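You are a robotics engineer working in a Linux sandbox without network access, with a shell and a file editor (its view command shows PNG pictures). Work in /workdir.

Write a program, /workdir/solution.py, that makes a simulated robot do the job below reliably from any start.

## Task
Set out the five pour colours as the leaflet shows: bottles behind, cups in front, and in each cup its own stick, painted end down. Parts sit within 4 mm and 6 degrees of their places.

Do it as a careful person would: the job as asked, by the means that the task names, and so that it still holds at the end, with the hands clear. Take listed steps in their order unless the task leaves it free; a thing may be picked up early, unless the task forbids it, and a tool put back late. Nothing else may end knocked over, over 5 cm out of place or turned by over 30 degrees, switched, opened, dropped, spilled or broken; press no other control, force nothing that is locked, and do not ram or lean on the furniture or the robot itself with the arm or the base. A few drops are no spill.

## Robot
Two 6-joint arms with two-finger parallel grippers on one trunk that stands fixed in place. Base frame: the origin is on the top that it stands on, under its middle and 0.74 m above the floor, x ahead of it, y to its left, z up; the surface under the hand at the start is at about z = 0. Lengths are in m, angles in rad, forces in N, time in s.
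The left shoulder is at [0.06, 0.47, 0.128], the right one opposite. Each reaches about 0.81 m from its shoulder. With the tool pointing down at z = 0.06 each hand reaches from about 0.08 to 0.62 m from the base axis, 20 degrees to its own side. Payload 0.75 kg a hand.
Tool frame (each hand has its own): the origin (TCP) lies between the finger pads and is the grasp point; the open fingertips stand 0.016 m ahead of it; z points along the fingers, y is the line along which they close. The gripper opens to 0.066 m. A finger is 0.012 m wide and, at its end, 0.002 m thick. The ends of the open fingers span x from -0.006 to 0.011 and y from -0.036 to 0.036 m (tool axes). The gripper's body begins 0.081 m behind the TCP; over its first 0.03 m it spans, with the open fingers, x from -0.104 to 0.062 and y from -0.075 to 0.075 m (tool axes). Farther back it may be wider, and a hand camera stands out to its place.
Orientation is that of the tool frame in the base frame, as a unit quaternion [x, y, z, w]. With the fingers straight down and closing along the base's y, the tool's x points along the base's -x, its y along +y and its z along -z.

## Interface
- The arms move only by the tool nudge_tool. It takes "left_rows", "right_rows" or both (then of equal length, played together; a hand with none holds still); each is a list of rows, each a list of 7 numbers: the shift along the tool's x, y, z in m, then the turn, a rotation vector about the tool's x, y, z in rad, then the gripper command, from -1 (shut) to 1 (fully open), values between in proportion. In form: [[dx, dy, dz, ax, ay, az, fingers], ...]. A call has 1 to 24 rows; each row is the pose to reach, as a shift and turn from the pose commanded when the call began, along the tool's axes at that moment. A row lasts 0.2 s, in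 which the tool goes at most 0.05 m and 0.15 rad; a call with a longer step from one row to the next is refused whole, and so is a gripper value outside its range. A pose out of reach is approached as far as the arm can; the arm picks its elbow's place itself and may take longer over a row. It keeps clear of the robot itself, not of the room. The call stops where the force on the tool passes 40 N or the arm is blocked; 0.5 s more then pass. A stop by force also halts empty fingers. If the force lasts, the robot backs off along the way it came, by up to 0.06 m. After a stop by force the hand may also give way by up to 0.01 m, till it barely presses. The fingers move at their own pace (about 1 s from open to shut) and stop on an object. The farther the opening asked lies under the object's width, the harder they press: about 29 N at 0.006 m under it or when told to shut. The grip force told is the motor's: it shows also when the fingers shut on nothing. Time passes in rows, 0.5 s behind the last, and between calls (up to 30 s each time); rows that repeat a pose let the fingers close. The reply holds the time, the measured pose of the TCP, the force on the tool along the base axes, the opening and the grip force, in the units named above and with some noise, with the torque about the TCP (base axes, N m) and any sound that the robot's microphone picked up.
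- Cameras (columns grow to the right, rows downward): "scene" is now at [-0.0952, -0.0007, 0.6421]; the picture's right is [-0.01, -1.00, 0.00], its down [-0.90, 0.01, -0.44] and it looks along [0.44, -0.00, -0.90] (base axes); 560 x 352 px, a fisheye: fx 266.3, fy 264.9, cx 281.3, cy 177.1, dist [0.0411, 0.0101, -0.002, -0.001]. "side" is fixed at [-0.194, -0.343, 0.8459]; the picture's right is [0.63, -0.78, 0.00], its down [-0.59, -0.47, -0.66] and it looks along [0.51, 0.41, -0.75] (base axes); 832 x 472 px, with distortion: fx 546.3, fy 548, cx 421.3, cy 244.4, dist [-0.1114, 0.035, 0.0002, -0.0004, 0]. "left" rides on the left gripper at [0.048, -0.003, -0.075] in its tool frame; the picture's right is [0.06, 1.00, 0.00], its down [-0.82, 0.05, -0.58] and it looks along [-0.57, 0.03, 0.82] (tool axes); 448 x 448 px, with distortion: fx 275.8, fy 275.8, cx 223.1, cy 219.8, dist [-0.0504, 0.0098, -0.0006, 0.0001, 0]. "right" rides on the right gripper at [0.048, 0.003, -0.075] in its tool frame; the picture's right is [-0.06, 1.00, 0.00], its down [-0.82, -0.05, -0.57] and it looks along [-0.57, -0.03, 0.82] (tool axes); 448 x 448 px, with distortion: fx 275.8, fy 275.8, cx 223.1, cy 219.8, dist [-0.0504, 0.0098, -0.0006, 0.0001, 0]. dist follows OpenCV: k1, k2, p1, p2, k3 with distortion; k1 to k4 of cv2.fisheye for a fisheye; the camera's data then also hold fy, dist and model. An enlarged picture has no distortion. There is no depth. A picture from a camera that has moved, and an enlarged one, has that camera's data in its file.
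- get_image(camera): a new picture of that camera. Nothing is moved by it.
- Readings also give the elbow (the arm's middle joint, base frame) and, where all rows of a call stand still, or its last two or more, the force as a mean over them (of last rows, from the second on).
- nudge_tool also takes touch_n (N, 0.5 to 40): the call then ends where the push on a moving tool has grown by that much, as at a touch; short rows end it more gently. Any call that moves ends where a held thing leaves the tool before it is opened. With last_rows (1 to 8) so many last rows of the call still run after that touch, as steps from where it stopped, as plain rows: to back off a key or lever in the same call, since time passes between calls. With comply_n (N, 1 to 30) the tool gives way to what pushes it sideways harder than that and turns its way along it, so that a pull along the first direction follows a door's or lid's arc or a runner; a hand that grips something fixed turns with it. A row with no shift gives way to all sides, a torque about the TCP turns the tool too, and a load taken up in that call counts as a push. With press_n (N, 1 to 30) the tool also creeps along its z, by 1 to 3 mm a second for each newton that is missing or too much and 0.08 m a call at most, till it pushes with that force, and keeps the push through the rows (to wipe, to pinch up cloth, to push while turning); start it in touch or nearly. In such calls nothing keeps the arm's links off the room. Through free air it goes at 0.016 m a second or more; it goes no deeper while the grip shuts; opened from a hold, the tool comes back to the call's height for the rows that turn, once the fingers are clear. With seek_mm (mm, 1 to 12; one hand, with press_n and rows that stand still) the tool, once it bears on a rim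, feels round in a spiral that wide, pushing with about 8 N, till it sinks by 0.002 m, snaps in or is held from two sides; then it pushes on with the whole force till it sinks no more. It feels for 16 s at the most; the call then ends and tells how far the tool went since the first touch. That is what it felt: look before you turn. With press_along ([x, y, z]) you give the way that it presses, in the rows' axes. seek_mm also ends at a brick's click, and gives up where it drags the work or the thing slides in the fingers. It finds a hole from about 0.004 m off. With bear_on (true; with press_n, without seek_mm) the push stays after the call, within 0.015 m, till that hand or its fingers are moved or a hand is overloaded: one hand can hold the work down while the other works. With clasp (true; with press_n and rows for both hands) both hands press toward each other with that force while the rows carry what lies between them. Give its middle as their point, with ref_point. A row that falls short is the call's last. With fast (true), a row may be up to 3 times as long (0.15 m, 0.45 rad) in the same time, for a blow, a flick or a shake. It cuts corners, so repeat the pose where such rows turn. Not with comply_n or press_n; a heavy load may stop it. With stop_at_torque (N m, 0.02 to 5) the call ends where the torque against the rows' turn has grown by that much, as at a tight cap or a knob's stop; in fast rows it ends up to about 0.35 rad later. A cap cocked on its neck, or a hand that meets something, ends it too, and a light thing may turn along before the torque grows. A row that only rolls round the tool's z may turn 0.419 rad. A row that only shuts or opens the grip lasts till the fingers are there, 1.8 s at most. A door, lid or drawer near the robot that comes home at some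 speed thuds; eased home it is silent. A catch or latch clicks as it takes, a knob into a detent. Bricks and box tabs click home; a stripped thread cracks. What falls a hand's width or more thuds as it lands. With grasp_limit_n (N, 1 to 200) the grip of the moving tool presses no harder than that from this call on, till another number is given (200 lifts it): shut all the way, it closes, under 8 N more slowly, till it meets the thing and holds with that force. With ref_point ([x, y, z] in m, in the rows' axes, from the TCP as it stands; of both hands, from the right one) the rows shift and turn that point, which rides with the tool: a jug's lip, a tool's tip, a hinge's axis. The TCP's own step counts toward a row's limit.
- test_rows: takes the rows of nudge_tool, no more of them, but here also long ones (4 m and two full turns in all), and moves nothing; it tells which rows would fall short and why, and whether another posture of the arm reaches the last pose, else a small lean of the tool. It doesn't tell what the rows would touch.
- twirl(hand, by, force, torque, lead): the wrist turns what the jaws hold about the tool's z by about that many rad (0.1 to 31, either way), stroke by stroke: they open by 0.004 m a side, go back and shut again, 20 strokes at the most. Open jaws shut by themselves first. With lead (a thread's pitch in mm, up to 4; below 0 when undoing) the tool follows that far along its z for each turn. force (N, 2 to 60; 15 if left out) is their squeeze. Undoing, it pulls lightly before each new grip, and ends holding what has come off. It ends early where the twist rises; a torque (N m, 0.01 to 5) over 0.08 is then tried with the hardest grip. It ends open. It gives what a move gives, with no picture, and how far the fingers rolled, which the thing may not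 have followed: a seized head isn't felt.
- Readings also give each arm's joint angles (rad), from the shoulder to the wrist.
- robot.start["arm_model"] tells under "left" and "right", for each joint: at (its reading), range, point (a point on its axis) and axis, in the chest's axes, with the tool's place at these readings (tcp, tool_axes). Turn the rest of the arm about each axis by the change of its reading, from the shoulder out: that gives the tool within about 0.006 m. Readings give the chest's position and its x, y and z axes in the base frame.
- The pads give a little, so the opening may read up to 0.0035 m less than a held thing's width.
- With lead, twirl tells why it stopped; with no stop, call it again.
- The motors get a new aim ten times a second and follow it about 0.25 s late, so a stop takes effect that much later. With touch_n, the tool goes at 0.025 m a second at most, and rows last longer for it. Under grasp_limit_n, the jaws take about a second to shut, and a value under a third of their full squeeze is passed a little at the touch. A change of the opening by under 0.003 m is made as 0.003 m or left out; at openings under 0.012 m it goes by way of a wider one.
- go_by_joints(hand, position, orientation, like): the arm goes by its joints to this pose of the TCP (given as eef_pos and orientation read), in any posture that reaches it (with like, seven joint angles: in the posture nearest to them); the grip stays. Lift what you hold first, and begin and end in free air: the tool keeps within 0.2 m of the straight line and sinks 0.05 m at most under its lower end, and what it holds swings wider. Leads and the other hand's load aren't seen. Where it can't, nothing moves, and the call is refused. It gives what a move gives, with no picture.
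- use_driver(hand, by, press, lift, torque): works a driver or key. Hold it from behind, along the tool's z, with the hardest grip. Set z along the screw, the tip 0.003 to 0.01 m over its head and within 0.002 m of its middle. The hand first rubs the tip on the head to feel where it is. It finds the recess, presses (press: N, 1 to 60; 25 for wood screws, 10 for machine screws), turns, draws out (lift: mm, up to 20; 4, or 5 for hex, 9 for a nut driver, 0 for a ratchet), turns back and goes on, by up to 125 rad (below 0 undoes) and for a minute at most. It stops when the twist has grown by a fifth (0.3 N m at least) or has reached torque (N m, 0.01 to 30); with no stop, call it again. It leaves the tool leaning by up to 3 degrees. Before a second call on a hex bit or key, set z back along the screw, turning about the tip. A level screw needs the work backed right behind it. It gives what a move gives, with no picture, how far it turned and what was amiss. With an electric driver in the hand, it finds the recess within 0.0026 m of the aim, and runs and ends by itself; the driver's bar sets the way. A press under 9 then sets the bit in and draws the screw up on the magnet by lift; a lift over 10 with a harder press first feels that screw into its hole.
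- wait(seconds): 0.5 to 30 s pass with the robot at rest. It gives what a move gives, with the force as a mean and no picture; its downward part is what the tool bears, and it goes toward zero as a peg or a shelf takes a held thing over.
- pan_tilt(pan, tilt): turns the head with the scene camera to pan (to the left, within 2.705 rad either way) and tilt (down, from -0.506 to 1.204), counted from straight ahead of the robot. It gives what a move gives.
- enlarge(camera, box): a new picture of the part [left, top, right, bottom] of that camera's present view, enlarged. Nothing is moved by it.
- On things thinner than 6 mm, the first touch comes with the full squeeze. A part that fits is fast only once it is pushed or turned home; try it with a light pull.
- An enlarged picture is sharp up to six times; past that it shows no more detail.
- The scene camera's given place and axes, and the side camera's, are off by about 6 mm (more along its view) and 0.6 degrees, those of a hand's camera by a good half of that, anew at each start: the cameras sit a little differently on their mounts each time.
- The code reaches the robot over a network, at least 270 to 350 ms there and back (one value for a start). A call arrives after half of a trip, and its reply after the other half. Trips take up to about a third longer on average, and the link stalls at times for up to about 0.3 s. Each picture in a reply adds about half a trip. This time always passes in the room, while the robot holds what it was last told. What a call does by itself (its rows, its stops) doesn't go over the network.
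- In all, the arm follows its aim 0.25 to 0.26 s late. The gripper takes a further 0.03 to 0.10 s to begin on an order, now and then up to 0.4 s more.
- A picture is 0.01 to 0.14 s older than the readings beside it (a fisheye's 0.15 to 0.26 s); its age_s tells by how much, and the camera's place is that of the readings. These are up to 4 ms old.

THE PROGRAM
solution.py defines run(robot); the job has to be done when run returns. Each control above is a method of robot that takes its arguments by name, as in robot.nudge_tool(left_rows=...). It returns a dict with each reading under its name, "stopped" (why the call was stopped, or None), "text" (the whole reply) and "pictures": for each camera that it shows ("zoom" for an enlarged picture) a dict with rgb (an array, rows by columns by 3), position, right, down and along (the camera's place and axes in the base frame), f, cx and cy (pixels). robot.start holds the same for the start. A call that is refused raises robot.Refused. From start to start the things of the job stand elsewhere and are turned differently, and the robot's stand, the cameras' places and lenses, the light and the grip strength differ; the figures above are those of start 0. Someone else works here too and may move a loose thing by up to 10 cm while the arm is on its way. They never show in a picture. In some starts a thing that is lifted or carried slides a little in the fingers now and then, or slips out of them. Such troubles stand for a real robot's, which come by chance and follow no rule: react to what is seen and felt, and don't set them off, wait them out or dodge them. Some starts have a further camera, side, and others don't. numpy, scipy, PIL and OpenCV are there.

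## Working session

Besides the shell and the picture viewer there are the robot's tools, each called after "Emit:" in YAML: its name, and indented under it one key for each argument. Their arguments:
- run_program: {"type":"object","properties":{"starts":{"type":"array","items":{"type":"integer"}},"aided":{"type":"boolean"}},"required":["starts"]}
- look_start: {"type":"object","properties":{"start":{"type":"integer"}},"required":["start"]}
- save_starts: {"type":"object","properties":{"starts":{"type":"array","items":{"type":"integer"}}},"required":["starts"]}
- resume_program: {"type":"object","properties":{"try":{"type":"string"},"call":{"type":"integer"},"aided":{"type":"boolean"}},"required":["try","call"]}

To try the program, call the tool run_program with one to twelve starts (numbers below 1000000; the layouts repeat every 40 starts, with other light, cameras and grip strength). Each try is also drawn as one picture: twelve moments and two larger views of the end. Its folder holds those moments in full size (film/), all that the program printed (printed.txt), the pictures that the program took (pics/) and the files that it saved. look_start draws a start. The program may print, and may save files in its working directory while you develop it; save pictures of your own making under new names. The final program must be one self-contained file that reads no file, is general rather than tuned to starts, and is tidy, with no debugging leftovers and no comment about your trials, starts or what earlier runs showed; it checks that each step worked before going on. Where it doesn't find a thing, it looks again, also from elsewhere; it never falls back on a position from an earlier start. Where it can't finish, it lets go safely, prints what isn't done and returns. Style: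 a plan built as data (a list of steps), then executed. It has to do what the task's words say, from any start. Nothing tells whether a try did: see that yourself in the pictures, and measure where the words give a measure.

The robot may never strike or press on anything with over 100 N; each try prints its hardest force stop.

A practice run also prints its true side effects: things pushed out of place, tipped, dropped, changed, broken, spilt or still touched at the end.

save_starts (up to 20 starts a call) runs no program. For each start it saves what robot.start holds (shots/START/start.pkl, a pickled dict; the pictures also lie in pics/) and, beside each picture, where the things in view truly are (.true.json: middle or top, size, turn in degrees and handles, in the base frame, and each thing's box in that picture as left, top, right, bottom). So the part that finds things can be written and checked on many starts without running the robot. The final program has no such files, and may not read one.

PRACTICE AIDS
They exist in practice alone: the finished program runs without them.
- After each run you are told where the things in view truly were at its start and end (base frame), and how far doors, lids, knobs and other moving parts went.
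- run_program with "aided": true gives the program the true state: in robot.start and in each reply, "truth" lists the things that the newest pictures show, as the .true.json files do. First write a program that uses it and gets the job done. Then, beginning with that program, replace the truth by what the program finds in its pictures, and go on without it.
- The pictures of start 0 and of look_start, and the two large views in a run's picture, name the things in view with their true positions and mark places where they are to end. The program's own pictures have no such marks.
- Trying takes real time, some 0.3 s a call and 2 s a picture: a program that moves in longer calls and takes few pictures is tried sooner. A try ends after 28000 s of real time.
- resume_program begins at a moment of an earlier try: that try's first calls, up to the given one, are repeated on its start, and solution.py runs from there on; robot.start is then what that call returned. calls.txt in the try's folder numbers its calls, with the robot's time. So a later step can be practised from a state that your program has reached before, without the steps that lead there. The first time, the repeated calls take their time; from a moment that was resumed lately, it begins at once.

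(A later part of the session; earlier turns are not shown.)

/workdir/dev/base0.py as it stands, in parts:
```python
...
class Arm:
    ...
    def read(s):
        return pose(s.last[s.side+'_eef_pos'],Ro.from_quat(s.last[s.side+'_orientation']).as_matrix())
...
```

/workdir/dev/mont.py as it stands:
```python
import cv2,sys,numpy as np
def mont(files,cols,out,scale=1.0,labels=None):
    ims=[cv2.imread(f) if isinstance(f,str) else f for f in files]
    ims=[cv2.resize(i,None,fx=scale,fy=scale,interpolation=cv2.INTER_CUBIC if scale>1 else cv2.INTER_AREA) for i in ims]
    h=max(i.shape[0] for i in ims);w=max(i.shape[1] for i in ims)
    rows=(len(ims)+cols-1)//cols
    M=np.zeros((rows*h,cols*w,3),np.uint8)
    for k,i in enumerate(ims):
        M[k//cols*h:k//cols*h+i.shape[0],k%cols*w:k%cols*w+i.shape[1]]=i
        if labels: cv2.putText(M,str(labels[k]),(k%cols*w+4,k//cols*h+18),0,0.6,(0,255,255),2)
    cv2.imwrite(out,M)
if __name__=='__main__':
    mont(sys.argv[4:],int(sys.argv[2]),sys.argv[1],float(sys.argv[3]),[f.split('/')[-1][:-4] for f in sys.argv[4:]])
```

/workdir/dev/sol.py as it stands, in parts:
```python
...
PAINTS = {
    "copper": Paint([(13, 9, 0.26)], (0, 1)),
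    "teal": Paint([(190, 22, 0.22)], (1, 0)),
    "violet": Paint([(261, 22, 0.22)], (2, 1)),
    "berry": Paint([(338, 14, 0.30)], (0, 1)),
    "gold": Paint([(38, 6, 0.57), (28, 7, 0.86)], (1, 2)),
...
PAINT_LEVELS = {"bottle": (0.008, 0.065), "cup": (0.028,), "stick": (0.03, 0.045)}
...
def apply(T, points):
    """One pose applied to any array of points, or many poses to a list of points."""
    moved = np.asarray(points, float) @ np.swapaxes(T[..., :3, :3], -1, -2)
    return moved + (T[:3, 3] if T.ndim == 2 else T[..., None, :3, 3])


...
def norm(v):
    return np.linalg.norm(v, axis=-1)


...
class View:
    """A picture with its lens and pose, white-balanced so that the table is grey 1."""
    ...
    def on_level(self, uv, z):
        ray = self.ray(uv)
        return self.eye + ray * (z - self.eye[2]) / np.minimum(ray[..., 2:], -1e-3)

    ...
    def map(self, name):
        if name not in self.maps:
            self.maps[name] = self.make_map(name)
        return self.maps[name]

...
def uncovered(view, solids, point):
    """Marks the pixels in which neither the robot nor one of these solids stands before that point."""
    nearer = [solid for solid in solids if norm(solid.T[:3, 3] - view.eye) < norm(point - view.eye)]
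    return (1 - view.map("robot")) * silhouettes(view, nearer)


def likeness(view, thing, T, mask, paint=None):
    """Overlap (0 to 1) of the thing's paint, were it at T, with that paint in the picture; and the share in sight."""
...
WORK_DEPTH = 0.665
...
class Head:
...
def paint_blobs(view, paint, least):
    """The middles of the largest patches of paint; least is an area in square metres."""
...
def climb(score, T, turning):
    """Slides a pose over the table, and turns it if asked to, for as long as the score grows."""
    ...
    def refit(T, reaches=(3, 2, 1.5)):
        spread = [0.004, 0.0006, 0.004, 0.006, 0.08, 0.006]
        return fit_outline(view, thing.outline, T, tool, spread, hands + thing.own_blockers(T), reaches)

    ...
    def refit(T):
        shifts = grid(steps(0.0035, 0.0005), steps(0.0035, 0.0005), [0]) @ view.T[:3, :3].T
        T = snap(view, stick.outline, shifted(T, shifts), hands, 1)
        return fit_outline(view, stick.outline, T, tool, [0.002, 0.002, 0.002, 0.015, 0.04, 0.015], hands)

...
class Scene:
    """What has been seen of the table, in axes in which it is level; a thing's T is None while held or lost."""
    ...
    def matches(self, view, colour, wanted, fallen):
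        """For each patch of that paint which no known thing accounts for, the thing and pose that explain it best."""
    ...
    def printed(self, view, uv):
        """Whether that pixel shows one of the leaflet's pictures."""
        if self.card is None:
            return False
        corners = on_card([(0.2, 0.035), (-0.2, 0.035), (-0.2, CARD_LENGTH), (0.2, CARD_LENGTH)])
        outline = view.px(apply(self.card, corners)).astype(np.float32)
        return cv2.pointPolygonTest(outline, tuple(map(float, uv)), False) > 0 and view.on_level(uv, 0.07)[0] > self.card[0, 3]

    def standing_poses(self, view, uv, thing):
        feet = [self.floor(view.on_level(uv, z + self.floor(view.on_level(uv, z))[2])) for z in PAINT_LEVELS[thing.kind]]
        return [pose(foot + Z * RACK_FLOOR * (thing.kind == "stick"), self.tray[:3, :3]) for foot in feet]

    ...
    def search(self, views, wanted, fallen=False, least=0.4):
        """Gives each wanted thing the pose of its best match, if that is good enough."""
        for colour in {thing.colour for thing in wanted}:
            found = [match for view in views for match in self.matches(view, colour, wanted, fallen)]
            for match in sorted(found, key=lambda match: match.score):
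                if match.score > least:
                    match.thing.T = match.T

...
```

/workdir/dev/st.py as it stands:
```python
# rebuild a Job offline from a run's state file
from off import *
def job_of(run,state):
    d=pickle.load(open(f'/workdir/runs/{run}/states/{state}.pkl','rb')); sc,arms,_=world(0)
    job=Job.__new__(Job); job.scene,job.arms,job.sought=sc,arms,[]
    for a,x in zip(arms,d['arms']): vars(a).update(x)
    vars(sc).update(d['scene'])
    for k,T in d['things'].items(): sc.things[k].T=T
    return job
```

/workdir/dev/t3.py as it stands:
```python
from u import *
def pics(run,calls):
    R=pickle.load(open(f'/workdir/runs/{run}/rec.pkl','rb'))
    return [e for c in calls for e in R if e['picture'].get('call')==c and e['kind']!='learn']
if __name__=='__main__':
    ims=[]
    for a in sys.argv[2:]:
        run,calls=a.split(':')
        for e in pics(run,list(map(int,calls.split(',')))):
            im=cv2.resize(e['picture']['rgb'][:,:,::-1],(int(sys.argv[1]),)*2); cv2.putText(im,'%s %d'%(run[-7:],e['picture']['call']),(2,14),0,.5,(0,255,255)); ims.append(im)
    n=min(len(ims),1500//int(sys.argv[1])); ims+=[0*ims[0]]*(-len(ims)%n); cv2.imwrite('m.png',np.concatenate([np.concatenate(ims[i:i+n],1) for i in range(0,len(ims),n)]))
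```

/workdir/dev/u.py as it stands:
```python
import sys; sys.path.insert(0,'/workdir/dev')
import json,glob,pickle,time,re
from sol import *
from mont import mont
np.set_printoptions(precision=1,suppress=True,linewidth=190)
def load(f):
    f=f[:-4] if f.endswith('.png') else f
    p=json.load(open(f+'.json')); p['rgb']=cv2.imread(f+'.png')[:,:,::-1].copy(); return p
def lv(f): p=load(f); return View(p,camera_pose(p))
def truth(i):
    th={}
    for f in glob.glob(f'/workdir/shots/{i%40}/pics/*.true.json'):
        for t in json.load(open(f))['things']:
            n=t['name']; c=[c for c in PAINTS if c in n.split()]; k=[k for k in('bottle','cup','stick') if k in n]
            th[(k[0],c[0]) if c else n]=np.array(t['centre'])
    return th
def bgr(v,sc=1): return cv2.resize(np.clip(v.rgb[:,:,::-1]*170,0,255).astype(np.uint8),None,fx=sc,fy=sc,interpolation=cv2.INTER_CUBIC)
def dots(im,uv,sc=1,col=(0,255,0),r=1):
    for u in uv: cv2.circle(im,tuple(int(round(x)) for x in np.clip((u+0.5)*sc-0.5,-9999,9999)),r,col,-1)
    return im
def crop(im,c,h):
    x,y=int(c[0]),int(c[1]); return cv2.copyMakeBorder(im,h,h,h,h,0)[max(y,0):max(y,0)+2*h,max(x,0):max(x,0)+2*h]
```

```bash
cd /workdir/runs; grep -v "   fit \|learn \|settle \|glide\|travel\|hold \|fingers" 023_start31/log.txt | grep -A200 "CHAOS ('bottle" | grep -v "RECOVERED\|PLACE" | cut -c1-170 | head -64
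```

```text
109/241s CHAOS ('bottle', 'teal') at [ 458.9 -190.9  114. ]
109/246s REPLY nudge_tool STOPPED the held thing left the tool (induced) ["right joints allow a turn about the tool's z of: [3.316, -2.618]"]
109/246s TROUBLE the right arm stopped: the held thing left the tool (induced)
126/273s   LOCATE [('the teal bottle', (array([ 457.3, -233.5,   15.8]), 'err [-0.4  0.6 -0.3] tilt 90.0/90'))]
127/273s  PICK right the teal bottle tilt -90 cost 13.4 [ 457.3 -233.5   15.8] err [-0.4  0.6 -0.3] tilt 90.0/90
146/324s  PICK left the teal bottle tilt -65 cost 5.2 [138.1  -8.8  16. ] err [0.1 0.6 0.1] tilt 89.9/90
170/385s STEP Step(kind='bottle', colour='gold', column=4) real 316
171/385s  PICK right the gold bottle tilt -0 cost 0.4 [ 352.8 -261.1    0. ] err [ 3.7 -0.3  0. ] tilt 0.0/0
192/435s STEP Step(kind='bottle', colour='copper', column=0) real 358
193/435s  PICK right the copper bottle tilt -0 cost 1.3 [ 197.7 -296.7    0. ] err [ 0.8 -1.1  0. ] tilt 0.0/0
212/472s  PICK left the copper bottle tilt -0 cost 0.5 [130.   -0.6  -2.3] err [ 0.2  0.8 -2.3] tilt 0.6/0
234/526s STEP Step(kind='cup', colour='gold', column=4) real 434
235/526s  PICK left the gold cup tilt -0 cost 0.6 [221.5 506.3   0. ] err [ 2.3  2.  -0. ] tilt 0.0/0
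257/573s STEP Step(kind='cup', colour='berry', column=3) real 480
258/573s  PICK left the berry cup tilt 10 cost 0.5 [343.6 374.    0. ] err [ 1.4  0.8 -0. ] tilt 0.0/0
278/620s STEP Step(kind='cup', colour='violet', column=2) real 521
279/620s  PICK left the violet cup tilt 10 cost 0.8 [426.6 182.8   0. ] err [2.9 1.2 0. ] tilt 0.0/0
298/662s STEP Step(kind='cup', colour='teal', column=1) real 561
299/662s  PICK left the teal cup tilt 10 cost 0.5 [395.9 531.7   0. ] err [ 0.4  0.9 -0. ] tilt 0.0/0
304/673s   REVIEW [('the violet stick', '')]
304/673s TROUBLE the violet stick is not where it was
314/689s    INCUP the violet stick the violet cup [19.1 -8.1  5.6] err [-202.1  262.     3.1] tilt 32.8/7 -90.0
316/693s   LOCATE [('the violet stick', (array([273.6,  92.7,  18.2]), 'err [-202.1  262.     3.1] tilt 32.8/7'))]
318/693s   REVIEW [('the violet stick', '')]
318/693s TROUBLE the violet stick is not where it was
326/702s    INCUP the violet stick the violet cup [14.9 -4.1  4.6] err [-203.3  268.5    3.7] tilt 29.7/7 -90.0
328/706s   LOCATE [('the violet stick', (array([269.4,  96.7,  17.2]), 'err [-203.3  268.5    3.7] tilt 29.7/7'))]
329/706s  PICK left the teal cup tilt 10 cost 0.5 [395.9 531.7   0. ] err [ 0.4  0.9 -0. ] tilt 0.0/0
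337/719s CHAOS ('cup', 'teal') at [378.6 447.5  95.9]
337/727s REPLY nudge_tool STOPPED the held thing left the tool (induced) ["left joints allow a turn about the tool's z of: [2.443, -3.491]"]
337/727s TROUBLE the left arm stopped: the held thing left the tool (induced)
353/752s   LOCATE [('the teal cup', (array([393.8, 433.4,  19.7]), 'err [ 0.1 -1.2 -0. ] tilt 83.0/84'))]
354/752s  MAKE_ROOM the teal cup
354/752s  PICK left the copper cup tilt -0 cost 0.1 [452.6 369.5   0. ] err [ 1.4  1.1 -0. ] tilt 0.0/0
374/795s  PICK left the teal cup tilt -45 cost 3.3 [393.8 433.4  19.7] err [ 0.1 -1.2 -0. ] tilt 83.0/84
397/857s STEP Step(kind='cup', colour='copper', column=0) real 731
398/857s  PICK left the copper cup tilt 10 cost 0.5 [131.1  -0.4  -2.6] err [ 0.7  0.7 -2.6] tilt 0.3/0
418/898s STEP Step(kind='stick', colour='violet', column=2) real 768
421/905s  PICK left the violet stick tilt -0 cost 2.8 [269.4  96.7  17.2] err [-203.3  268.5    3.7] tilt 29.7/7
445/958s    INCUP the violet stick None [ 9.4 -2.4  3.8] err [-205.2  260.9    4.9] tilt 25.5/7 -90.0
446/958s  PICK left the violet stick tilt -0 cost 2.4 [263.9  98.5  16.5] err [-205.2  260.9    4.9] tilt 25.5/7
469/1008s    INCUP the violet stick None [15.2 -2.6  4.8] err [-203.5  268.5    3.8] tilt 30.0/7 -90.0
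470/1008s  PICK left the violet stick tilt -0 cost 2.7 [269.7  98.3  17.5] err [-203.5  268.5    3.8] tilt 30.0/7
493/1061s    INCUP the violet stick None [14.8 -3.1  4.5] err [-203.7  268.2    3.6] tilt 29.8/7 -90.0
494/1061s  PICK left the violet stick tilt -0 cost 2.7 [269.3  97.7  17.1] err [-203.7  268.2    3.6] tilt 29.8/7
517/1115s    INCUP the violet stick None [16.4 -5.9  4.7] err [-203.2  265.4    3.2] tilt 31.1/7 -90.0
518/1115s  PICK left the violet stick tilt -0 cost 2.8 [270.9  95.   17.4] err [-203.2  265.4    3.2] tilt 31.1/7
541/1168s    INCUP the violet stick None [13.8 -2.3  4.7] err [-204.2  268.9    4.1] tilt 29.3/7 -90.0
541/1168s STEP Step(kind='stick', colour='copper', column=0) real 935
543/1168s  PICK right the copper stick tilt 62 cost 2.9 [ 447.6 -130.9    5.7] err [-0.4  0.5 -0.3] tilt 2.3/3
550/1185s  HANDOVER right
552/1190s CHAOS ('stick', 'copper') at [406.2 -46.1 144. ]
552/1194s REPLY nudge_tool STOPPED the held thing left the tool (induced) ["right joints allow a turn about the tool's z of: [4.014, -1.92]"]
552/1194s TROUBLE the right arm stopped: the held thing left the tool (induced)
564/1214s    INCUP the copper stick the copper cup [20.6  1.3  5.1] err [-149.4  253.7   58.5] tilt 33.7/90 -160.0
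566/1216s   LOCATE [('the copper stick', (array([276.1, 262.1,  18.1]), 'err [-149.4  253.7   58.5] tilt 33.7/90'))]
568/1216s TROUBLE the copper stick is not where it was
574/1225s    INCUP the copper stick the copper cup [-15.7  -2.8   5.4] err [-125.   258.9   60. ] tilt 31.5/90 -160.0
576/1227s   LOCATE [('the copper stick', (array([239.8, 258.1,  18.4]), 'err [-125.   258.9   60. ] tilt 31.5/90'))]
577/1227s  PICK left the copper stick tilt -55 cost 21.7 [239.8 258.1  18.4] err [-125.   258.9   60. ] tilt 31.5/90
584/1244s TROUBLE the copper stick is not seen in the hand
594/1260s    INCUP the copper stick the copper cup [19.9  0.7  4.4] err [-149.6  253.    58.1] tilt 33.3/90 -160.0
596/1263s   LOCATE [('the copper stick', (array([275.4, 261.6,  17.4]), 'err [-149.6  253.    58.1] tilt 33.3/90'))]
597/1263s  PICK left the copper stick tilt -0 cost 2.1 [275.4 261.6  17.4] err [-149.6  253.    58.1] tilt 33.3/90
```

```bash
cd /workdir/runs; grep -v "   fit \|learn \|settle \|glide\|travel" 023_start35/log.txt | grep -B8 -A12 -m1 "fingers shut to" | cut -c1-170;  echo; grep -v "   fit \|learn \|settle \|glide\|travel" 023_start35/log.txt | grep -A75 "CHAOS ('stick" | grep -v "RECOVERED" | cut -c1-170; echo; grep -v "   fit \|learn \|settle \|glide\|travel" 023_start36/log.txt | grep -A14 "CHAOS ('cup" | cut -c1-170
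```

```text
236/513s    hold True [ 0.8  0.2  0.6 -2.7  7.8 -0. ]
236/513s  PLACE left the gold cup [260.7 -13.2  12. ]
240/531s    hold True [ 0.2 -0.  -0.2 -1.9  1.2 -0. ]
242/534s    hold True [ 0.  -0.  -0.   0.4  0.3 -0. ]
245/540s    fingers left 66.0 0.0 [ 1.3 -3.3  3.1]
247/543s STEP Step(kind='cup', colour='berry', column=3) real 431
248/543s  PICK left the berry cup tilt 10 cost 0.4 [300.4 455.5   0. ] err [ 1.7  2.  -0. ] tilt 0.0/0
255/564s    fingers left 0.0 26.1 [ 1.4 -0.1  1.4]
255/564s TROUBLE the fingers shut to 0.000 m, which is not the berry cup
261/573s    fingers left 25.0 0.2 [0.  0.5 0.3]
262/576s   RECOVERED ['None', 'None']
264/576s   REVIEW [('the berry cup', 'err [0.8 0.1 0.3] tilt 0.2/0')]
264/576s TROUBLE the berry cup is not where it was
270/589s   RECOVERED ['None', 'None']
271/589s  PICK left the berry cup tilt 10 cost 0.4 [366.6 484.3   0.3] err [0.8 0.1 0.3] tilt 0.2/0
276/600s    fingers left 50.0 5.3 [2.4 1.4 5. ]
278/602s    hold True [-0.3  0.2  1.  -0.8  1.6  0.2]
278/602s  PLACE left the berry cup [261.3  66.8  12. ]
282/618s    hold True [ 0.3 -0.1 -0.1  1.9  3.1 -0.3]
284/621s    hold True [ 0.  -0.1 -0.2 -0.7 -0.3  0.1]
287/626s    fingers left 66.0 0.0 [ 1.  -0.5  3.4]

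565/1233s CHAOS ('stick', 'berry') at [382.7  17.6 186.9]
565/1236s REPLY nudge_tool STOPPED the held thing left the tool (induced) ["left joints allow a turn about the tool's z of: [4.189, -1.745]"]
565/1236s TROUBLE the left arm stopped: the held thing left the tool (induced)
571/1243s    hold True [  -4.1    4.   -13.1   10.2 -197.9    0.3]
571/1243s  SECURE the berry stick
572/1243s    hold False [0. 0. 0. 0. 0. 0.]
572/1243s  PLACE left the berry stick [260.4  55.6  17.9]
577/1251s    hold False [0. 0. 0. 0. 0. 0.]
580/1254s    hold False [0. 0. 0. 0. 0. 0.]
583/1262s    fingers left 29.0 0.1 [-1.2 -0.4  7.7]
588/1275s    INCUP the berry stick None [ 9.2 10.9  4.1] err [-124.5  123.6   66. ] tilt 29.2/90 124.0
589/1275s  PICK left the berry stick tilt -0 cost 3.0 [269.7  77.9  17.2] err [-124.5  123.6   66. ] tilt 29.2/90
595/1293s    fingers left 0.2 0.1 [-0.6  0.6  2.7]
597/1297s    hold None [0. 0. 0. 0. 0. 0.]
597/1297s  PLACE left the berry stick [260.4  55.6  17.9]
601/1305s    hold False [0. 0. 0. 0. 0. 0.]
604/1308s    hold False [0. 0. 0. 0. 0. 0.]
608/1317s    fingers left 30.4 0.1 [ 1.4 -2.6 -2. ]
612/1328s    INCUP the berry stick None [14.9 14.7  5.9] err [-123.9  129.1   65.8] tilt 33.2/90 124.0
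614/1328s   REVIEW [('the berry stick', 'err [36.  25.   0.5] tilt 89.9/90')]
614/1328s TROUBLE the berry stick is not where it was
621/1338s  PICK right the berry stick tilt 90 cost 13.4 [364.3 -66.5   1.8] err [39.7 27.5  0.9] tilt 89.9/90
629/1358s    fingers right 13.2 19.2 [-1.   0.2  7.8]
632/1361s    hold True [  3.5   0.8   1.3  32.3 -27.2  15.6]
632/1361s  HANDOVER right
637/1377s    hold False [ 0.  0.  0.  0. -0. -0.]
637/1377s TROUBLE the berry stick is not seen in the hand
642/1385s  SECURE the berry stick
643/1385s    hold False [ 0.  0.  0.  0. -0. -0.]
644/1388s  HANDOVER right
649/1405s    hold False [ 0.  0.  0.  0. -0. -0.]
649/1405s TROUBLE the berry stick is not seen in the hand
654/1413s  SECURE the berry stick
655/1413s    hold False [ 0.  0.  0.  0. -0. -0.]
656/1416s  HANDOVER right
661/1433s    hold False [ 0.  0.  0.  0. -0. -0.]
661/1433s TROUBLE the berry stick is not seen in the hand
666/1441s  SECURE the berry stick
667/1441s    hold True [  10.9   -1.3    6.8    7.1 -215.2  -35. ]
668/1444s  PUT_ASIDE the berry stick
668/1444s TROUBLE there is no open place to put the berry stick down
673/1450s  SECURE the berry stick
674/1450s    hold True [ 17.8   2.   -4.9  -6.  132.3  18.3]
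675/1453s  PUT_ASIDE the berry stick
675/1453s TROUBLE there is no open place to put the berry stick down
680/1460s  SECURE the berry stick
681/1460s    hold True [12.  -0.3  1.6  3.4 36.2  9.1]
682/1463s  PUT_ASIDE the berry stick
691/1484s    fingers right 29.2 0.2 [ 0.1 -2.9  1.2]
697/1500s    INCUP the copper stick None [ -1.2 -11.    4.2] err [-0.2 -0.6  0.3] tilt 26.5/26 4.0
698/1500s    INCUP the teal stick None [  1.4 -10.6   3.8] err [ 1.   1.  -0.4] tilt 27.0/26 2.0
699/1500s    INCUP the violet stick None [  0.7 -10.4   4. ] err [-0.1  0.3  1. ] tilt 26.1/27 -177.0
700/1500s    INCUP the gold stick None [  2.1 -10.    5.2] err [-0.   0.   1.4] tilt 26.1/27 2.0
700/1500s STEP Step(kind='stick', colour='berry', column=3) real 1296
704/1500s    INCUP the berry stick the berry cup [14.2 16.   5.9] err [118.6  64.3  65.7] tilt 33.2/90 -171.0
706/1508s   LOCATE [('the berry stick', (array([274.7,  83.1,  19. ]), 'err [118.6  64.3  65.7] tilt 33.2/90'))]
708/1508s   REVIEW [('the berry stick', 'err [ 0.5 -0.1 -0.5] tilt 90.5/90')]
708/1508s TROUBLE the berry stick is not where it was
715/1518s  PICK right the berry stick tilt 65 cost 6.6 [121.   58.9   1.3] err [ 0.4 -0.2 -0.4] tilt 90.7/90
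723/1539s    fingers right 13.2 20.0 [-2.2 -4.4  4.9]
726/1542s    hold True [  4.4  -1.4  -6.4  -3.5  57.2 -10.9]
726/1542s  PLACE right the berry stick [260.4  55.6  17.9]
731/1553s    hold True [ -3.2   3.2   6.3   8.5 -72.5  29.3]
734/1556s    hold True [ 0.1 -0.1 -0.5 10.7  0.9  6. ]
738/1565s    fingers right 29.2 0.1 [0.7 1.2 3.5]
743/1579s    INCUP the berry stick None [ 2.5 -8.5  4.5] err [-0.5  1.5  1.4] tilt 24.7/26 2.0
745/1579s    INCUP the copper stick None [ -1.3 -11.    4.3] err [-0.3 -0.6  0.5] tilt 26.4/26 4.0
746/1579s    INCUP the teal stick None [ 2.8 -7.9  4.3] err [1.1 2.  0.9] tilt 25.0/26 2.0

282/628s CHAOS ('cup', 'teal') at [284.  452.1 107. ]
282/635s REPLY nudge_tool STOPPED the held thing left the tool (induced) ["left joints allow a turn about the tool's z of: [3.316, -2.618]"]
282/635s TROUBLE the left arm stopped: the held thing left the tool (induced)
288/643s    fingers left 24.8 0.1 [ 1.4 -0.7  0.2]
290/647s   RECOVERED ['None', 'None']
298/659s   LOCATE [('the teal cup', (array([293.4, 470.9,  -1. ]), 'err [ 1.7  1.7 -1. ] tilt 0.1/0'))]
299/659s  PICK left the teal cup tilt 10 cost 0.4 [293.4 470.9  -1. ] err [ 1.7  1.7 -1. ] tilt 0.1/0
302/664s   REVIEW [('the teal cup', 'err [ 0.5  0.9 -0.1] tilt 0.3/0')]
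302/664s TROUBLE the teal cup is not where it was
308/678s   RECOVERED ['None', 'None']
309/678s  PICK left the teal cup tilt 10 cost 0.4 [345.3 483.1  -0.1] err [ 0.5  0.9 -0.1] tilt 0.3/0
314/688s    fingers left 50.0 4.4 [2.2 0.8 5.1]
316/690s    hold True [-1.3  0.2  0.3 -0.7 -2.8  0.2]
316/690s  PLACE left the teal cup [265.8 244.2  12. ]
319/700s    hold True [ 0.6 -0.1 -0.5 -2.   4.7  0.3]
```

```bash
cd /workdir/runs; python3 - <<'E'
import glob,re
for f in sorted(glob.glob('01[57]_*/log.txt')+glob.glob('02[023]_*/log.txt')):
    L=open(f).read().split('\n'); cur=None; chaos=False; t0=0
    for i,l in enumerate(L):
        m=re.search(r'PICK \w+ the (\w+ \w+)',l)
        if m: cur=m.group(1)
        m=re.search(r'/(\d+)s +fingers',l)
        if m: t0=int(m.group(1))
        if "CHAOS ('stick" in l or ('023_start31' in f and 'CHAOS' in l): break
        m=re.search(r'(\d+)/(\d+)s +hold (\w+) \[(.*)\]',l)
        if m:
            v=[float(x) for x in m.group(4).split()]
            if max(map(abs,v[:3]))>8 or max(map(abs,v[3:]))>90 or m.group(3)=='False': print(f[:11],m.group(1),cur,'+%ds'%(int(m.group(2))-t0),m.group(3),v)
        if 'left the tool' in l and 'REPLY' in l and 'induced' not in l: print(f[:11],l[:12],cur,'DROP')
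E
```

```text
015_start1/ 635 berry stick +14s False [0.0, 0.0, 0.0, 0.0, 0.0, -0.0]
015_start1/ 640 berry stick +22s False [0.0, 0.0, 0.0, 0.0, 0.0, -0.0]
015_start13 215 copper bottle +4s True [0.5, -0.3, 14.7, 5.0, -5.1, 0.1]
015_start13 470 gold stick +16s False [0.0, 0.0, 0.0, 0.0, 0.0, 0.0]
015_start13 475 gold stick +24s False [0.0, 0.0, 0.0, 0.0, 0.0, 0.0]
015_start13 536 violet stick +15s False [0.0, 0.0, 0.0, 0.0, 0.0, -0.0]
015_start13 539 violet stick +18s False [0.0, 0.0, 0.0, 0.0, 0.0, -0.0]
015_start4/ 619 berry stick +16s False [0.0, 0.0, 0.0, 0.0, 0.0, -0.0]
015_start4/ 622 berry stick +20s False [0.0, 0.0, 0.0, 0.0, 0.0, -0.0]
015_start4/ 646 teal stick +4s False [0.0, 0.0, 0.0, 0.0, 0.0, -0.0]
015_start4/ 652 teal stick +11s False [0.0, 0.0, 0.0, 0.0, 0.0, -0.0]
015_start4/ 742 violet stick +13s False [0.0, 0.0, 0.0, -0.0, 0.0, -0.0]
015_start4/ 745 violet stick +17s False [0.0, 0.0, 0.0, -0.0, 0.0, -0.0]
015_start5/ 231/516s REP copper bottle DROP
015_start5/ 242 copper bottle +27s False [0.0, 0.0, 0.0, -0.0, 0.0, 0.0]
015_start5/ 245 copper bottle +32s False [0.0, 0.0, 0.0, -0.0, 0.0, 0.0]
015_start5/ 473 teal stick +4s True [7.5, 0.2, 4.1, -0.1, 106.7, -6.1]
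015_start5/ 502 teal stick +12s False [0.0, 0.0, 0.0, -0.0, -0.0, -0.0]
015_start5/ 506 teal stick +18s False [0.0, 0.0, 0.0, -0.0, -0.0, -0.0]
015_start5/ 720 berry stick +11s False [0.0, 0.0, 0.0, -0.0, 0.0, 0.0]
015_start5/ 724 berry stick +17s False [0.0, 0.0, 0.0, -0.0, 0.0, 0.0]
015_start7/ 419 teal stick +11s False [0.0, 0.0, 0.0, -0.0, 0.0, 0.0]
015_start7/ 422 teal stick +15s False [0.0, 0.0, 0.0, -0.0, 0.0, 0.0]
015_start7/ 445 teal stick +14s False [0.0, 0.0, 0.0, 0.0, 0.0, 0.0]
015_start7/ 449 teal stick +19s False [0.0, 0.0, 0.0, 0.0, 0.0, 0.0]
015_start7/ 471 teal stick +13s False [0.0, 0.0, 0.0, 0.0, -0.0, 0.0]
015_start7/ 475 teal stick +19s False [0.0, 0.0, 0.0, 0.0, -0.0, 0.0]
015_start7/ 497 teal stick +14s False [0.0, 0.0, 0.0, 0.0, 0.0, -0.0]
015_start7/ 502 teal stick +22s False [0.0, 0.0, 0.0, 0.0, 0.0, -0.0]
015_start7/ 525 teal stick +14s False [0.0, 0.0, 0.0, -0.0, 0.0, -0.0]
015_start7/ 530 teal stick +21s False [0.0, 0.0, 0.0, -0.0, 0.0, -0.0]
015_start7/ 642 gold stick +16s True [1.6, 0.2, -8.4, 3.2, 43.6, 17.7]
015_start7/ 709 teal stick +13s False [0.0, 0.0, 0.0, -0.0, 0.0, -0.0]
015_start7/ 712 teal stick +17s False [0.0, 0.0, 0.0, -0.0, 0.0, -0.0]
015_start7/ 737 teal stick +13s False [0.0, 0.0, 0.0, -0.0, -0.0, -0.0]
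015_start7/ 740 teal stick +17s False [0.0, 0.0, 0.0, -0.0, -0.0, -0.0]
015_start7/ 763 teal stick +13s False [0.0, 0.0, 0.0, -0.0, 0.0, -0.0]
015_start7/ 767 teal stick +19s False [0.0, 0.0, 0.0, -0.0, 0.0, -0.0]
015_start7/ 792 teal stick +5s False [0.0, 0.0, 0.0, -0.0, 0.0, 0.0]
015_start7/ 798 teal stick +13s False [0.0, 0.0, 0.0, -0.0, 0.0, 0.0]
015_start7/ 817 teal stick +3s False [0.0, 0.0, 0.0, 0.0, 0.0, -0.0]
015_start7/ 823 teal stick +11s False [0.0, 0.0, 0.0, 0.0, 0.0, -0.0]
015_start7/ 843 teal stick +4s False [0.0, 0.0, 0.0, -0.0, 0.0, 0.0]
015_start7/ 849 teal stick +11s False [0.0, 0.0, 0.0, -0.0, 0.0, 0.0]
015_start7/ 875 teal stick +5s False [0.0, 0.0, 0.0, 0.0, 0.0, -0.0]
015_start7/ 881 teal stick +12s False [0.0, 0.0, 0.0, 0.0, 0.0, -0.0]
015_start7/ 901 teal stick +3s False [0.0, 0.0, 0.0, 0.0, -0.0, -0.0]
015_start7/ 907 teal stick +10s False [0.0, 0.0, 0.0, 0.0, -0.0, -0.0]
015_start7/ 928 teal stick +5s False [0.0, 0.0, 0.0, -0.0, 0.0, 0.0]
015_start7/ 934 teal stick +12s False [0.0, 0.0, 0.0, -0.0, 0.0, 0.0]
015_start7/ 954 teal stick +5s False [0.0, 0.0, 0.0, 0.0, -0.0, 0.0]
015_start7/ 960 teal stick +13s False [0.0, 0.0, 0.0, 0.0, -0.0, 0.0]
015_start7/ 980 teal stick +5s False [0.0, 0.0, 0.0, -0.0, 0.0, -0.0]
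015_start7/ 986 teal stick +12s False [0.0, 0.0, 0.0, -0.0, 0.0, -0.0]
015_start7/ 1007 teal stick +5s False [0.0, 0.0, 0.0, 0.0, -0.0, -0.0]
015_start7/ 1013 teal stick +13s False [0.0, 0.0, 0.0, 0.0, -0.0, -0.0]
017_start14 429 gold stick +14s True [2.5, 0.1, -12.1, 4.0, 43.1, 13.6]
017_start19 69 violet bottle +3s True [3.6, -4.2, 25.7, 16.6, 3.9, -4.1]
017_start19 159 gold bottle +10s True [-9.7, 2.6, 2.4, -26.8, -109.9, -2.3]
017_start19 169 gold bottle +24s True [17.4, -6.4, -0.3, 77.7, 212.5, 2.1]
017_start19 203 copper bottle +28s True [2.9, -1.7, 8.7, 22.9, 45.1, -1.3]
017_start19 371 violet stick +3s False [0.0, 0.0, 0.0, -0.0, 0.0, -0.0]
017_start19 377 violet stick +11s False [0.0, 0.0, 0.0, -0.0, 0.0, -0.0]
017_start19 411 violet stick +11s True [2.2, -0.6, -13.0, 3.9, 0.9, 3.0]
017_start19 477 gold stick +11s True [-3.1, -0.5, 12.6, 7.3, -5.5, 17.6]
017_start19 480 gold stick +14s True [0.5, 0.9, 9.8, 0.2, -16.3, 8.0]
017_start20 65 violet bottle +2s True [3.5, -1.0, 23.5, 9.7, 4.5, -1.8]
017_start20 742 gold cup +13s True [0.5, 2.2, -12.1, -13.5, -124.2, -13.4]
017_start20 744 gold cup +16s True [10.7, -2.4, 12.1, 16.0, 288.9, 13.1]
017_start20 987/1796s RE teal cup DROP
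017_start20 1015 teal cup +3s True [9.6, -0.2, 15.7, -1.9, 269.4, -2.0]
017_start20 1022 teal cup +18s True [5.4, 0.2, 3.3, -2.3, 103.7, -1.5]
017_start20 1225 gold stick +26s True [-5.9, -2.0, -9.7, 11.7, -127.6, 2.2]
017_start20 1229 gold stick +31s False [0.0, 0.0, 0.0, -0.0, -0.0, 0.0]
017_start20 1232 gold stick +33s False [0.0, 0.0, 0.0, -0.0, -0.0, 0.0]
017_start22 441 gold stick +18s True [-0.5, -0.0, 0.1, 3.8, -99.2, 0.4]
020_start13 131/294s REP teal bottle DROP
020_start19 200 copper bottle +10s True [-5.5, -2.3, 23.0, 30.2, -64.9, 2.1]
020_start24 68/167s REPL violet bottle DROP
020_start24 491 copper stick +3s False [0.0, 0.0, 0.0, -0.0, 0.0, 0.0]
020_start24 497 copper stick +10s False [0.0, 0.0, 0.0, -0.0, 0.0, 0.0]
022_start19 111 teal bottle +2s True [0.4, -0.2, 11.6, 0.4, 1.8, -0.0]
022_start24 154 gold bottle +2s True [-10.7, 2.5, 15.5, -32.4, -122.4, -1.9]
022_start24 157 gold bottle +9s True [10.2, -2.3, 1.5, 25.7, 119.1, 1.5]
022_start26 435 gold stick +14s False [0.0, 0.0, 0.0, 0.0, 0.0, 0.0]
022_start26 439 gold stick +18s False [0.0, 0.0, 0.0, 0.0, 0.0, 0.0]
023_start32 184 copper bottle +16s True [-4.6, -2.1, 40.1, 28.6, -76.7, 1.4]
023_start33 260 gold bottle +3s True [1.2, 0.2, 14.5, -8.1, -89.8, 0.7]
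023_start33 730 violet cup +3s True [4.6, -0.0, 4.7, -0.4, 163.7, -0.5]
023_start34 111 teal bottle +17s True [-70.1, -0.8, 13.1, 6.4, -871.4, 2.9]
023_start34 175 gold bottle +20s True [-3.1, 0.4, 47.1, -0.0, -37.3, -0.1]
023_start35 78 violet bottle +14s True [4.4, -5.9, 34.5, 76.8, -24.5, -24.7]
023_start36 184 copper bottle +15s True [2.5, -5.3, 27.2, 74.4, 10.8, 0.0]
023_start37 321 copper cup +12s True [-6.2, 0.2, 36.2, 1.2, -99.1, -0.0]
```

```bash
cd /workdir/dev; head -40 ../runs/023_start34/log.txt | grep -v "fit \|travel" | cut -c1-120; cat > t2.py <<'E'
from t3 import *
from st import *
def scene_of(e):
    sc=Scene(None); sc.tray,sc.rack,sc.card=e['tray'],e['rack'],e['card']
    for k,T in e['things'].items(): sc.things[k].T=T
    return sc
def view(e): return View(e['picture'],e['T'],e['white'])
if __name__=='__main__':
  R=pickle.load(open('/workdir/runs/023_start34/rec.pkl','rb'))
  for e in [e for e in R if e['kind']=='zoom'][4:7]:
    sc=scene_of(e); print(e['picture']['call'],[(str(m.thing),round(float(m.score),2),m.T[:3,3]*1e3) for m in sc.matches(view(e),'gold',list(sc.things.values()),False)])
E
python3 t2.py; grep "^19[34]/\|^25[456]/" ../runs/023_start33/log.txt | cut -c1-150;  grep "^30[34]/" ../runs/023_start31/log.txt | cut -c1-150 | head -5; python3 t3.py 500 023_start34:11,12,13 023_start33:194,275 023_start31:304
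```

```text
0/0s DOOMED {('bottle', 'gold'): 8.496106314037124, ('cup', 'gold'): 8.966536026878654, ('stick', 'violet'): 3.148394594
15/13s ['copper', 'teal', 'violet', 'berry', 'gold'] [298.8  53.9   0. ]
15/13s    the copper bottle err [1.7 0.  0. ] tilt 0.0/0
15/13s    the teal bottle err [ 2.3 -0.9  0. ] tilt 0.0/0
15/13s    the violet bottle err [ 2.2 -0.4  0. ] tilt 0.0/0
15/13s    the berry bottle err [ 1.5 -1.2  0. ] tilt 0.0/0
15/13s    the gold bottle err [-61.9 763.1   0. ] tilt 0.0/0
15/13s    the copper cup err [ 2.3  1.2 -0. ] tilt 0.0/0
15/13s    the teal cup err [ 2.2  0.2 -0. ] tilt 0.0/0
15/13s    the violet cup err [ 1.2  0.3 -0. ] tilt 0.0/0
15/13s    the berry cup err [ 1.4  1.6 -0. ] tilt 0.0/0
15/13s    the gold cup err [ 3.  -0.1 -0. ] tilt 0.0/0
15/13s    the copper stick err [-0.3  0.5  0. ] tilt 0.0/3
15/13s    the teal stick err [ 0.6 -0.4 -0. ] tilt 0.0/3
15/13s    the violet stick err [ 0.9 -0.3  0. ] tilt 0.0/3
15/13s    the berry stick err [ 0.5  0.7 -0. ] tilt 0.0/3
15/13s    the gold stick err [ 1.  -0.1  0. ] tilt 0.0/3
19/27s    learn left True [ -1.6   6.4   1.6 -14.   54.5  28.5] [7, 7, 2, -1, 2, 1, 3, 0, -1, -44, 26, -21, 0, 0, 0, 1, 
23/38s    learn left True [ 3.6  0.3 -1.4  2.1 -2.7 -3.7] [9, 7, 3, 1, -3, 6, 8, 2, 5, -48, 20, -9, 0, 0, 0, 3, 1, 0]
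28/54s    learn left True [ 2.1  0.7 -0.   0.1  1.3 -1.9] [10, 6, -1, 1, -2, 8, 9, 2, -5, -49, 31, -6, 1, 0, -1, 3, 0, 0
32/66s    learn left True [-0.3 -0.4  0.3  1.2 -1.8  0.8] [10, 5, 1, -1, -3, 8, 10, 5, -7, -49, 32, -5, 1, 0, 0, 3, 0, 0
36/78s    learn left True [ 0.2  0.4 -0.1 -2.3  0.3  0.1] [10, 5, 1, -3, -4, 8, 10, 7, -7, -49, 32, -5, 1, 0, -1, 2, 0, 
13 [('the gold cup', 0.63, array([379.4, 469.5,   0. ])), ('the gold cup', 0.63, array([380.4, 469.2,   0. ]))]
14 [('the gold bottle', 0.52, array([343.2, 432.5,   0. ])), ('the gold stick', 0.8, array([ 459.2, -137.5,    6. ])), ('the gold cup', 0.5, array([379.5, 470.4,   0. ]))]
15 [('the gold bottle', 0.52, array([ 404.8, -332. ,    0. ])), ('the gold stick', 0.76, array([ 457.5, -136.1,    6. ]))]
194/419s    fit bottle_gold 25 0.16 moved [  -3.9   -1.6    5.3  120.9   57.1 -263.9] err [-4.1 -5.2 10.7] tilt 20.3/17
194/419s TROUBLE the gold bottle is not where it was
254/534s    travel right [289.4 -88.6 166. ] miss [-0.  -0.5  0.7  1.7  2.  -0.3]
256/534s    fit bottle_gold 51 0.38 moved [   1.    -1.6   -7.9  -74.4   57.7 -142.7] err [-0.1  1.5 13.5] tilt 11.3/17
304/673s    fit stick_violet 10 0.26 moved [  2.5  -3.    0.  -30.5   2.2  -3. ] err [103.4 319.8  -0. ] tilt 1.8/7
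304/673s    fit stick_violet 0 0.00 moved [ 0.  0.  0. -0.  0.  0.] err [166.8 333.9 -61.7] tilt 90.0/7
304/673s    fit stick_violet 19 0.26 moved [ -0.5  -1.3   4.8   6.1  99.5 117.7] err [ 65.4 318.   32.2] tilt 95.3/7
304/673s    fit stick_violet 0 0.00 moved [ 0.  0.  0. -0.  0.  0.] err [158.8 339.8 -61.8] tilt 90.0/7
304/673s    fit stick_violet 28 0.38 moved [  -0.9   -3.1   -1.5 -118.1 -230.    32.7] err [ 81.5 321.7  11.5] tilt 87.2/7
```

View /workdir/dev/m.png

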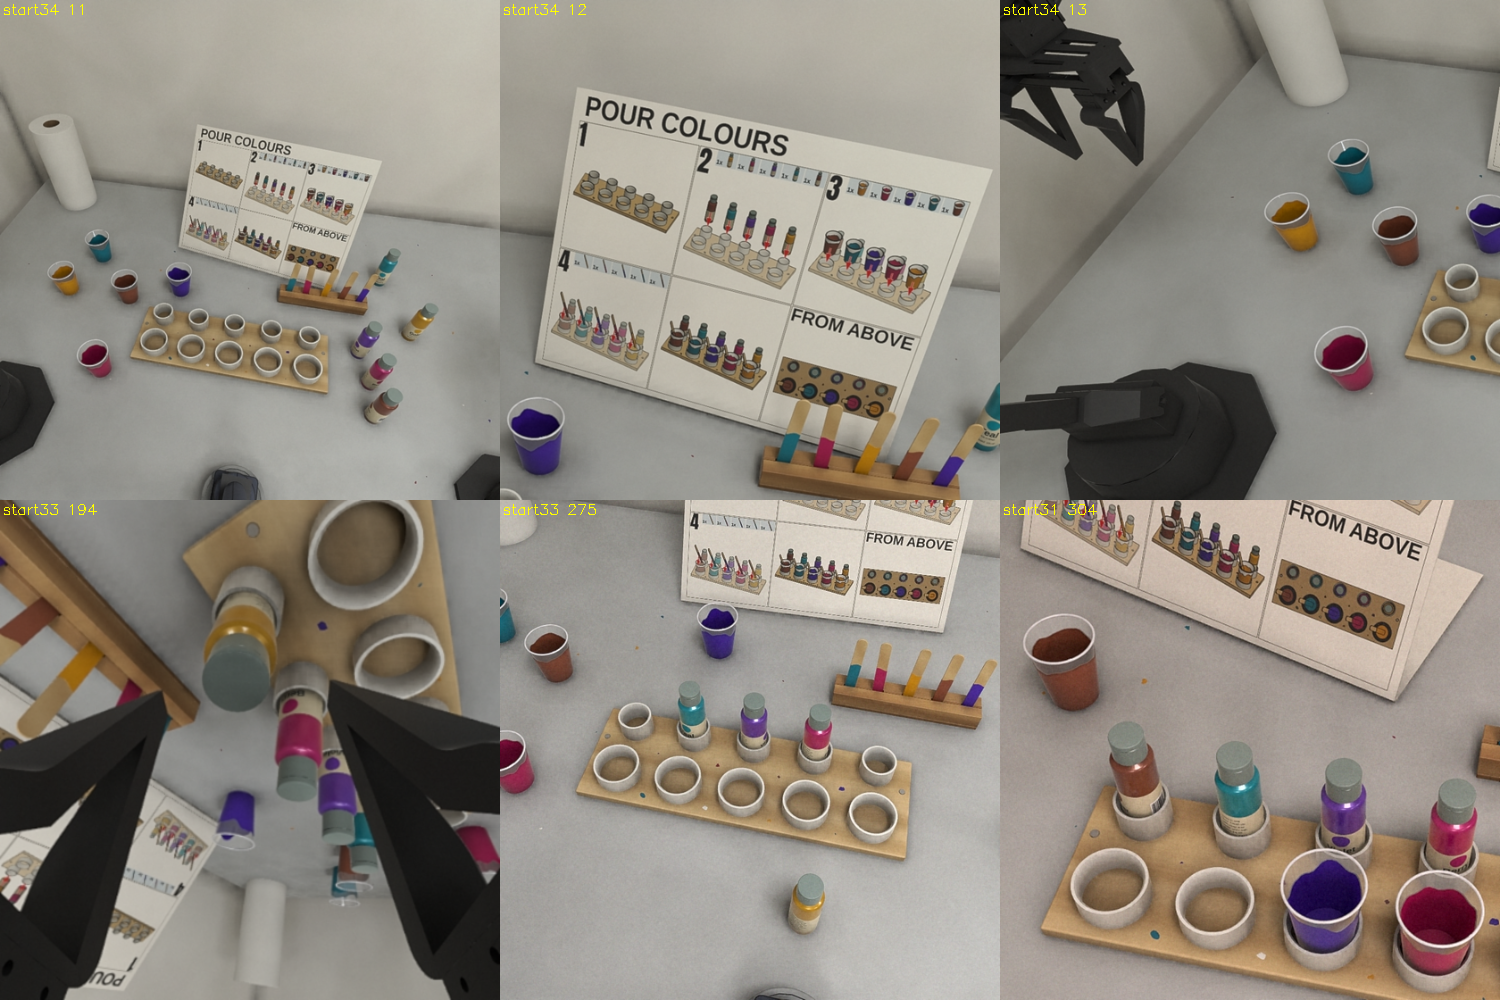

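```bash
cd /workdir/runs; python3 - <<'E'
import glob,re
n=0
for f in sorted(glob.glob('01[57]_*/log.txt')+glob.glob('02[023]_*/log.txt')):
    n+=1
    for l in open(f).read().split('\n')[:60]:
        m=re.search(r's    the (\w+ \w+) (None|err \[(.*?)\])',l)
        if m and (m.group(2)=='None' or max(abs(float(x)) for x in m.group(3).split())>6): print(f[:11],l)
print(n)
E
cd ../dev; cat > sv.py <<'E'
# offline survey test on recorded zooms: scores of right and wrong matches
from t2 import *
H=dict(bottle=.052,cup=.035,stick=.057)
def first_views(run):
    R=pickle.load(open(run+'/rec.pkl','rb')); Z_=[e for e in R if e['kind']=='zoom' and e['card'] is not None and all(T is None for T in e['things'].values())]
    return Z_[-3:],[e for e in R if e['C'] is not None][0]
if __name__=='__main__':
  import pickle; out=[]
  for run in sorted(glob.glob('/workdir/runs/017_*')+glob.glob('/workdir/runs/02[023]_*')):
    es,t=first_views(run); out.append((run[-11:],es,t['C'],{k:v for k,v in es[-1]['truth'].items()}))
  pickle.dump(out,open('sv.pkl','wb')); print(len(out))
E
python3 sv.py
```

```text
015_start13 14/11s    the violet stick err [ 7.7 -1.7  0. ] tilt 0.0/3
017_start11 14/10s    the gold stick err [ 7.3 -1.8  0. ] tilt 0.0/3
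017_start19 15/13s    the violet stick err [11.  -4.7 -0. ] tilt 0.0/3
017_start22 14/11s    the copper stick err [ 6.4 -1.2 -0. ] tilt 0.0/3
020_start13 14/11s    the violet stick err [ 8.7 -1.7  0. ] tilt 0.0/3
020_start19 15/13s    the violet stick err [12.1 -4.7 -0. ] tilt 0.0/3
020_start22 14/10s    the copper stick err [ 7.1 -2.5 -0. ] tilt 0.0/3
022_start19 15/13s    the violet stick err [12.1 -4.7 -0. ] tilt 0.0/3
023_start31 14/11s    the violet stick err [-61.7 355.2   0. ] tilt 0.0/3
023_start34 15/13s    the gold bottle err [-61.9 763.1   0. ] tilt 0.0/0
42
36
```

```bash
cd /workdir/dev; cat > sv2.py <<'E'
from sv import *
D=pickle.load(open('sv.pkl','rb')); rows=[]
for run,es,C,tr in D[int(sys.argv[1])::2]:
    for e in es:
        sc=scene_of(e); v=view(e)
        for colour in PAINTS:
            paint=v.paint(colour)
            for uv in paint_blobs(v,paint,8e-5):
                spot=v.on_level(uv,.04)
                if not (0<spot[0]<WORK_DEPTH and abs(spot[1])<.75) or sc.printed(v,uv): continue
                mask=uncovered(v,[],spot)
                for kind in PAINT_LEVELS:
                    th=sc.things[kind,colour]
                    def score(T):
                        o,s=likeness(v,th,T,mask,paint); return o*min(s+.3,1)
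                    T=max(sc.standing_poses(v,uv,th),key=score)
                    if score(T)<.1 or (kind,colour) not in tr: continue
                    val,T=climb(score,T,False); f=sc.refit(v,th,T); c=apply(C,tr[kind,colour]['centre'])
                    rows.append((run,e['picture']['call'],kind,colour,val,score(f.T),f.matched,f.visible,norm((apply(T,Z*H[kind])-c)[:2]),norm((apply(f.T,Z*H[kind])-c)[:2]),likeness(v,th,T,mask,paint)[1]))
pickle.dump(rows,open('sv2_%s.pkl'%sys.argv[1],'wb'))
E
(python3 sv2.py 0 & python3 sv2.py 1; wait); cat > t4.py <<'E'
from u import *
rows=sum((pickle.load(open(f'sv2_{i}.pkl','rb')) for i in (0,1)),[])
np.set_printoptions(precision=2)
for kind in PAINT_LEVELS:
    best={}
    for r in rows:
        if r[2]==kind and r[8]<.02:
            k=(r[0],r[3])
            if k not in best or r[4]>best[k][4]: best[k]=r
    A=np.array([r[4:] for r in best.values()]); W=np.array([r[4:] for r in rows if r[2]==kind and r[8]>.03])
    P=[0,2,10,50,90,100]
    print(kind,len(A),'val',np.percentile(A[:,0],P),'share',np.percentile(A[:,2]/(A[:,3]+10),P),'err0',np.percentile(A[:,4],P[3:])*1e3,'err1',np.percentile(A[:,5],P[3:])*1e3)
    P=[50,90,98,100]
    print('   wrong',len(W),'val',np.percentile(W[:,0],P),'share',np.percentile(W[:,2]/(W[:,3]+10),P))
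    for nm,f in(('prod',lambda A:A[:,1]*np.minimum(A[:,2]/(A[:,3]+10)+.4,1)),('mean',lambda A:(A[:,0]+A[:,2]/(A[:,3]+10))/2),('geo',lambda A:np.sqrt(A[:,0]*A[:,2]/(A[:,3]+30)))):
        print('   ',nm,np.sort(f(A))[:8],np.sort(f(W))[-8:])
E
python3 t4.py
```

```text
bottle 180 val [0.5  0.51 0.54 0.64 0.7  0.75] share [0.51 0.55 0.63 0.75 0.8  0.84] err0 [1.1  2.12 3.86] err1 [1.24 2.12 3.28]
   wrong 948 val [0.36 0.4  0.45 0.53] share [0.2  0.27 0.31 0.37]
    prod [0.5  0.51 0.51 0.51 0.51 0.51 0.52 0.52] [0.32 0.32 0.32 0.33 0.33 0.33 0.33 0.33]
    mean [0.56 0.58 0.58 0.58 0.59 0.59 0.59 0.59] [0.38 0.38 0.38 0.38 0.38 0.39 0.39 0.39]
    geo [0.53 0.53 0.54 0.55 0.55 0.56 0.56 0.56] [0.33 0.33 0.34 0.34 0.34 0.34 0.34 0.35]
cup 180 val [0.57 0.6  0.63 0.69 0.73 0.75] share [0.45 0.47 0.5  0.53 0.56 0.59] err0 [2.13 3.17 6.08] err1 [2.07 3.   3.83]
   wrong 635 val [0.17 0.32 0.35 0.4 ] share [0.2  0.29 0.33 0.38]
    prod [0.48 0.52 0.54 0.54 0.55 0.55 0.55 0.55] [0.23 0.24 0.24 0.24 0.25 0.25 0.25 0.27]
    mean [0.52 0.54 0.55 0.56 0.56 0.56 0.56 0.56] [0.33 0.33 0.33 0.33 0.34 0.34 0.35 0.36]
    geo [0.49 0.51 0.52 0.52 0.52 0.52 0.52 0.52] [0.3  0.3  0.3  0.3  0.31 0.31 0.32 0.34]
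stick 179 val [0.35 0.58 0.76 0.79 0.81 0.83] share [0.5  0.59 0.65 0.75 0.79 0.81] err0 [ 1.52  2.37 19.67] err1 [ 1.26  2.39 23.39]
   wrong 998 val [0.34 0.46 0.5  0.75] share [0.35 0.45 0.52 0.59]
    prod [0.32 0.35 0.49 0.6  0.6  0.62 0.63 0.63] [0.44 0.5  0.54 0.54 0.61 0.62 0.64 0.66]
    mean [0.43 0.46 0.59 0.59 0.6  0.64 0.65 0.65] [0.53 0.53 0.54 0.55 0.55 0.56 0.59 0.6 ]
    geo [0.38 0.4  0.53 0.53 0.54 0.57 0.57 0.58] [0.45 0.45 0.46 0.46 0.47 0.47 0.47 0.49]
```

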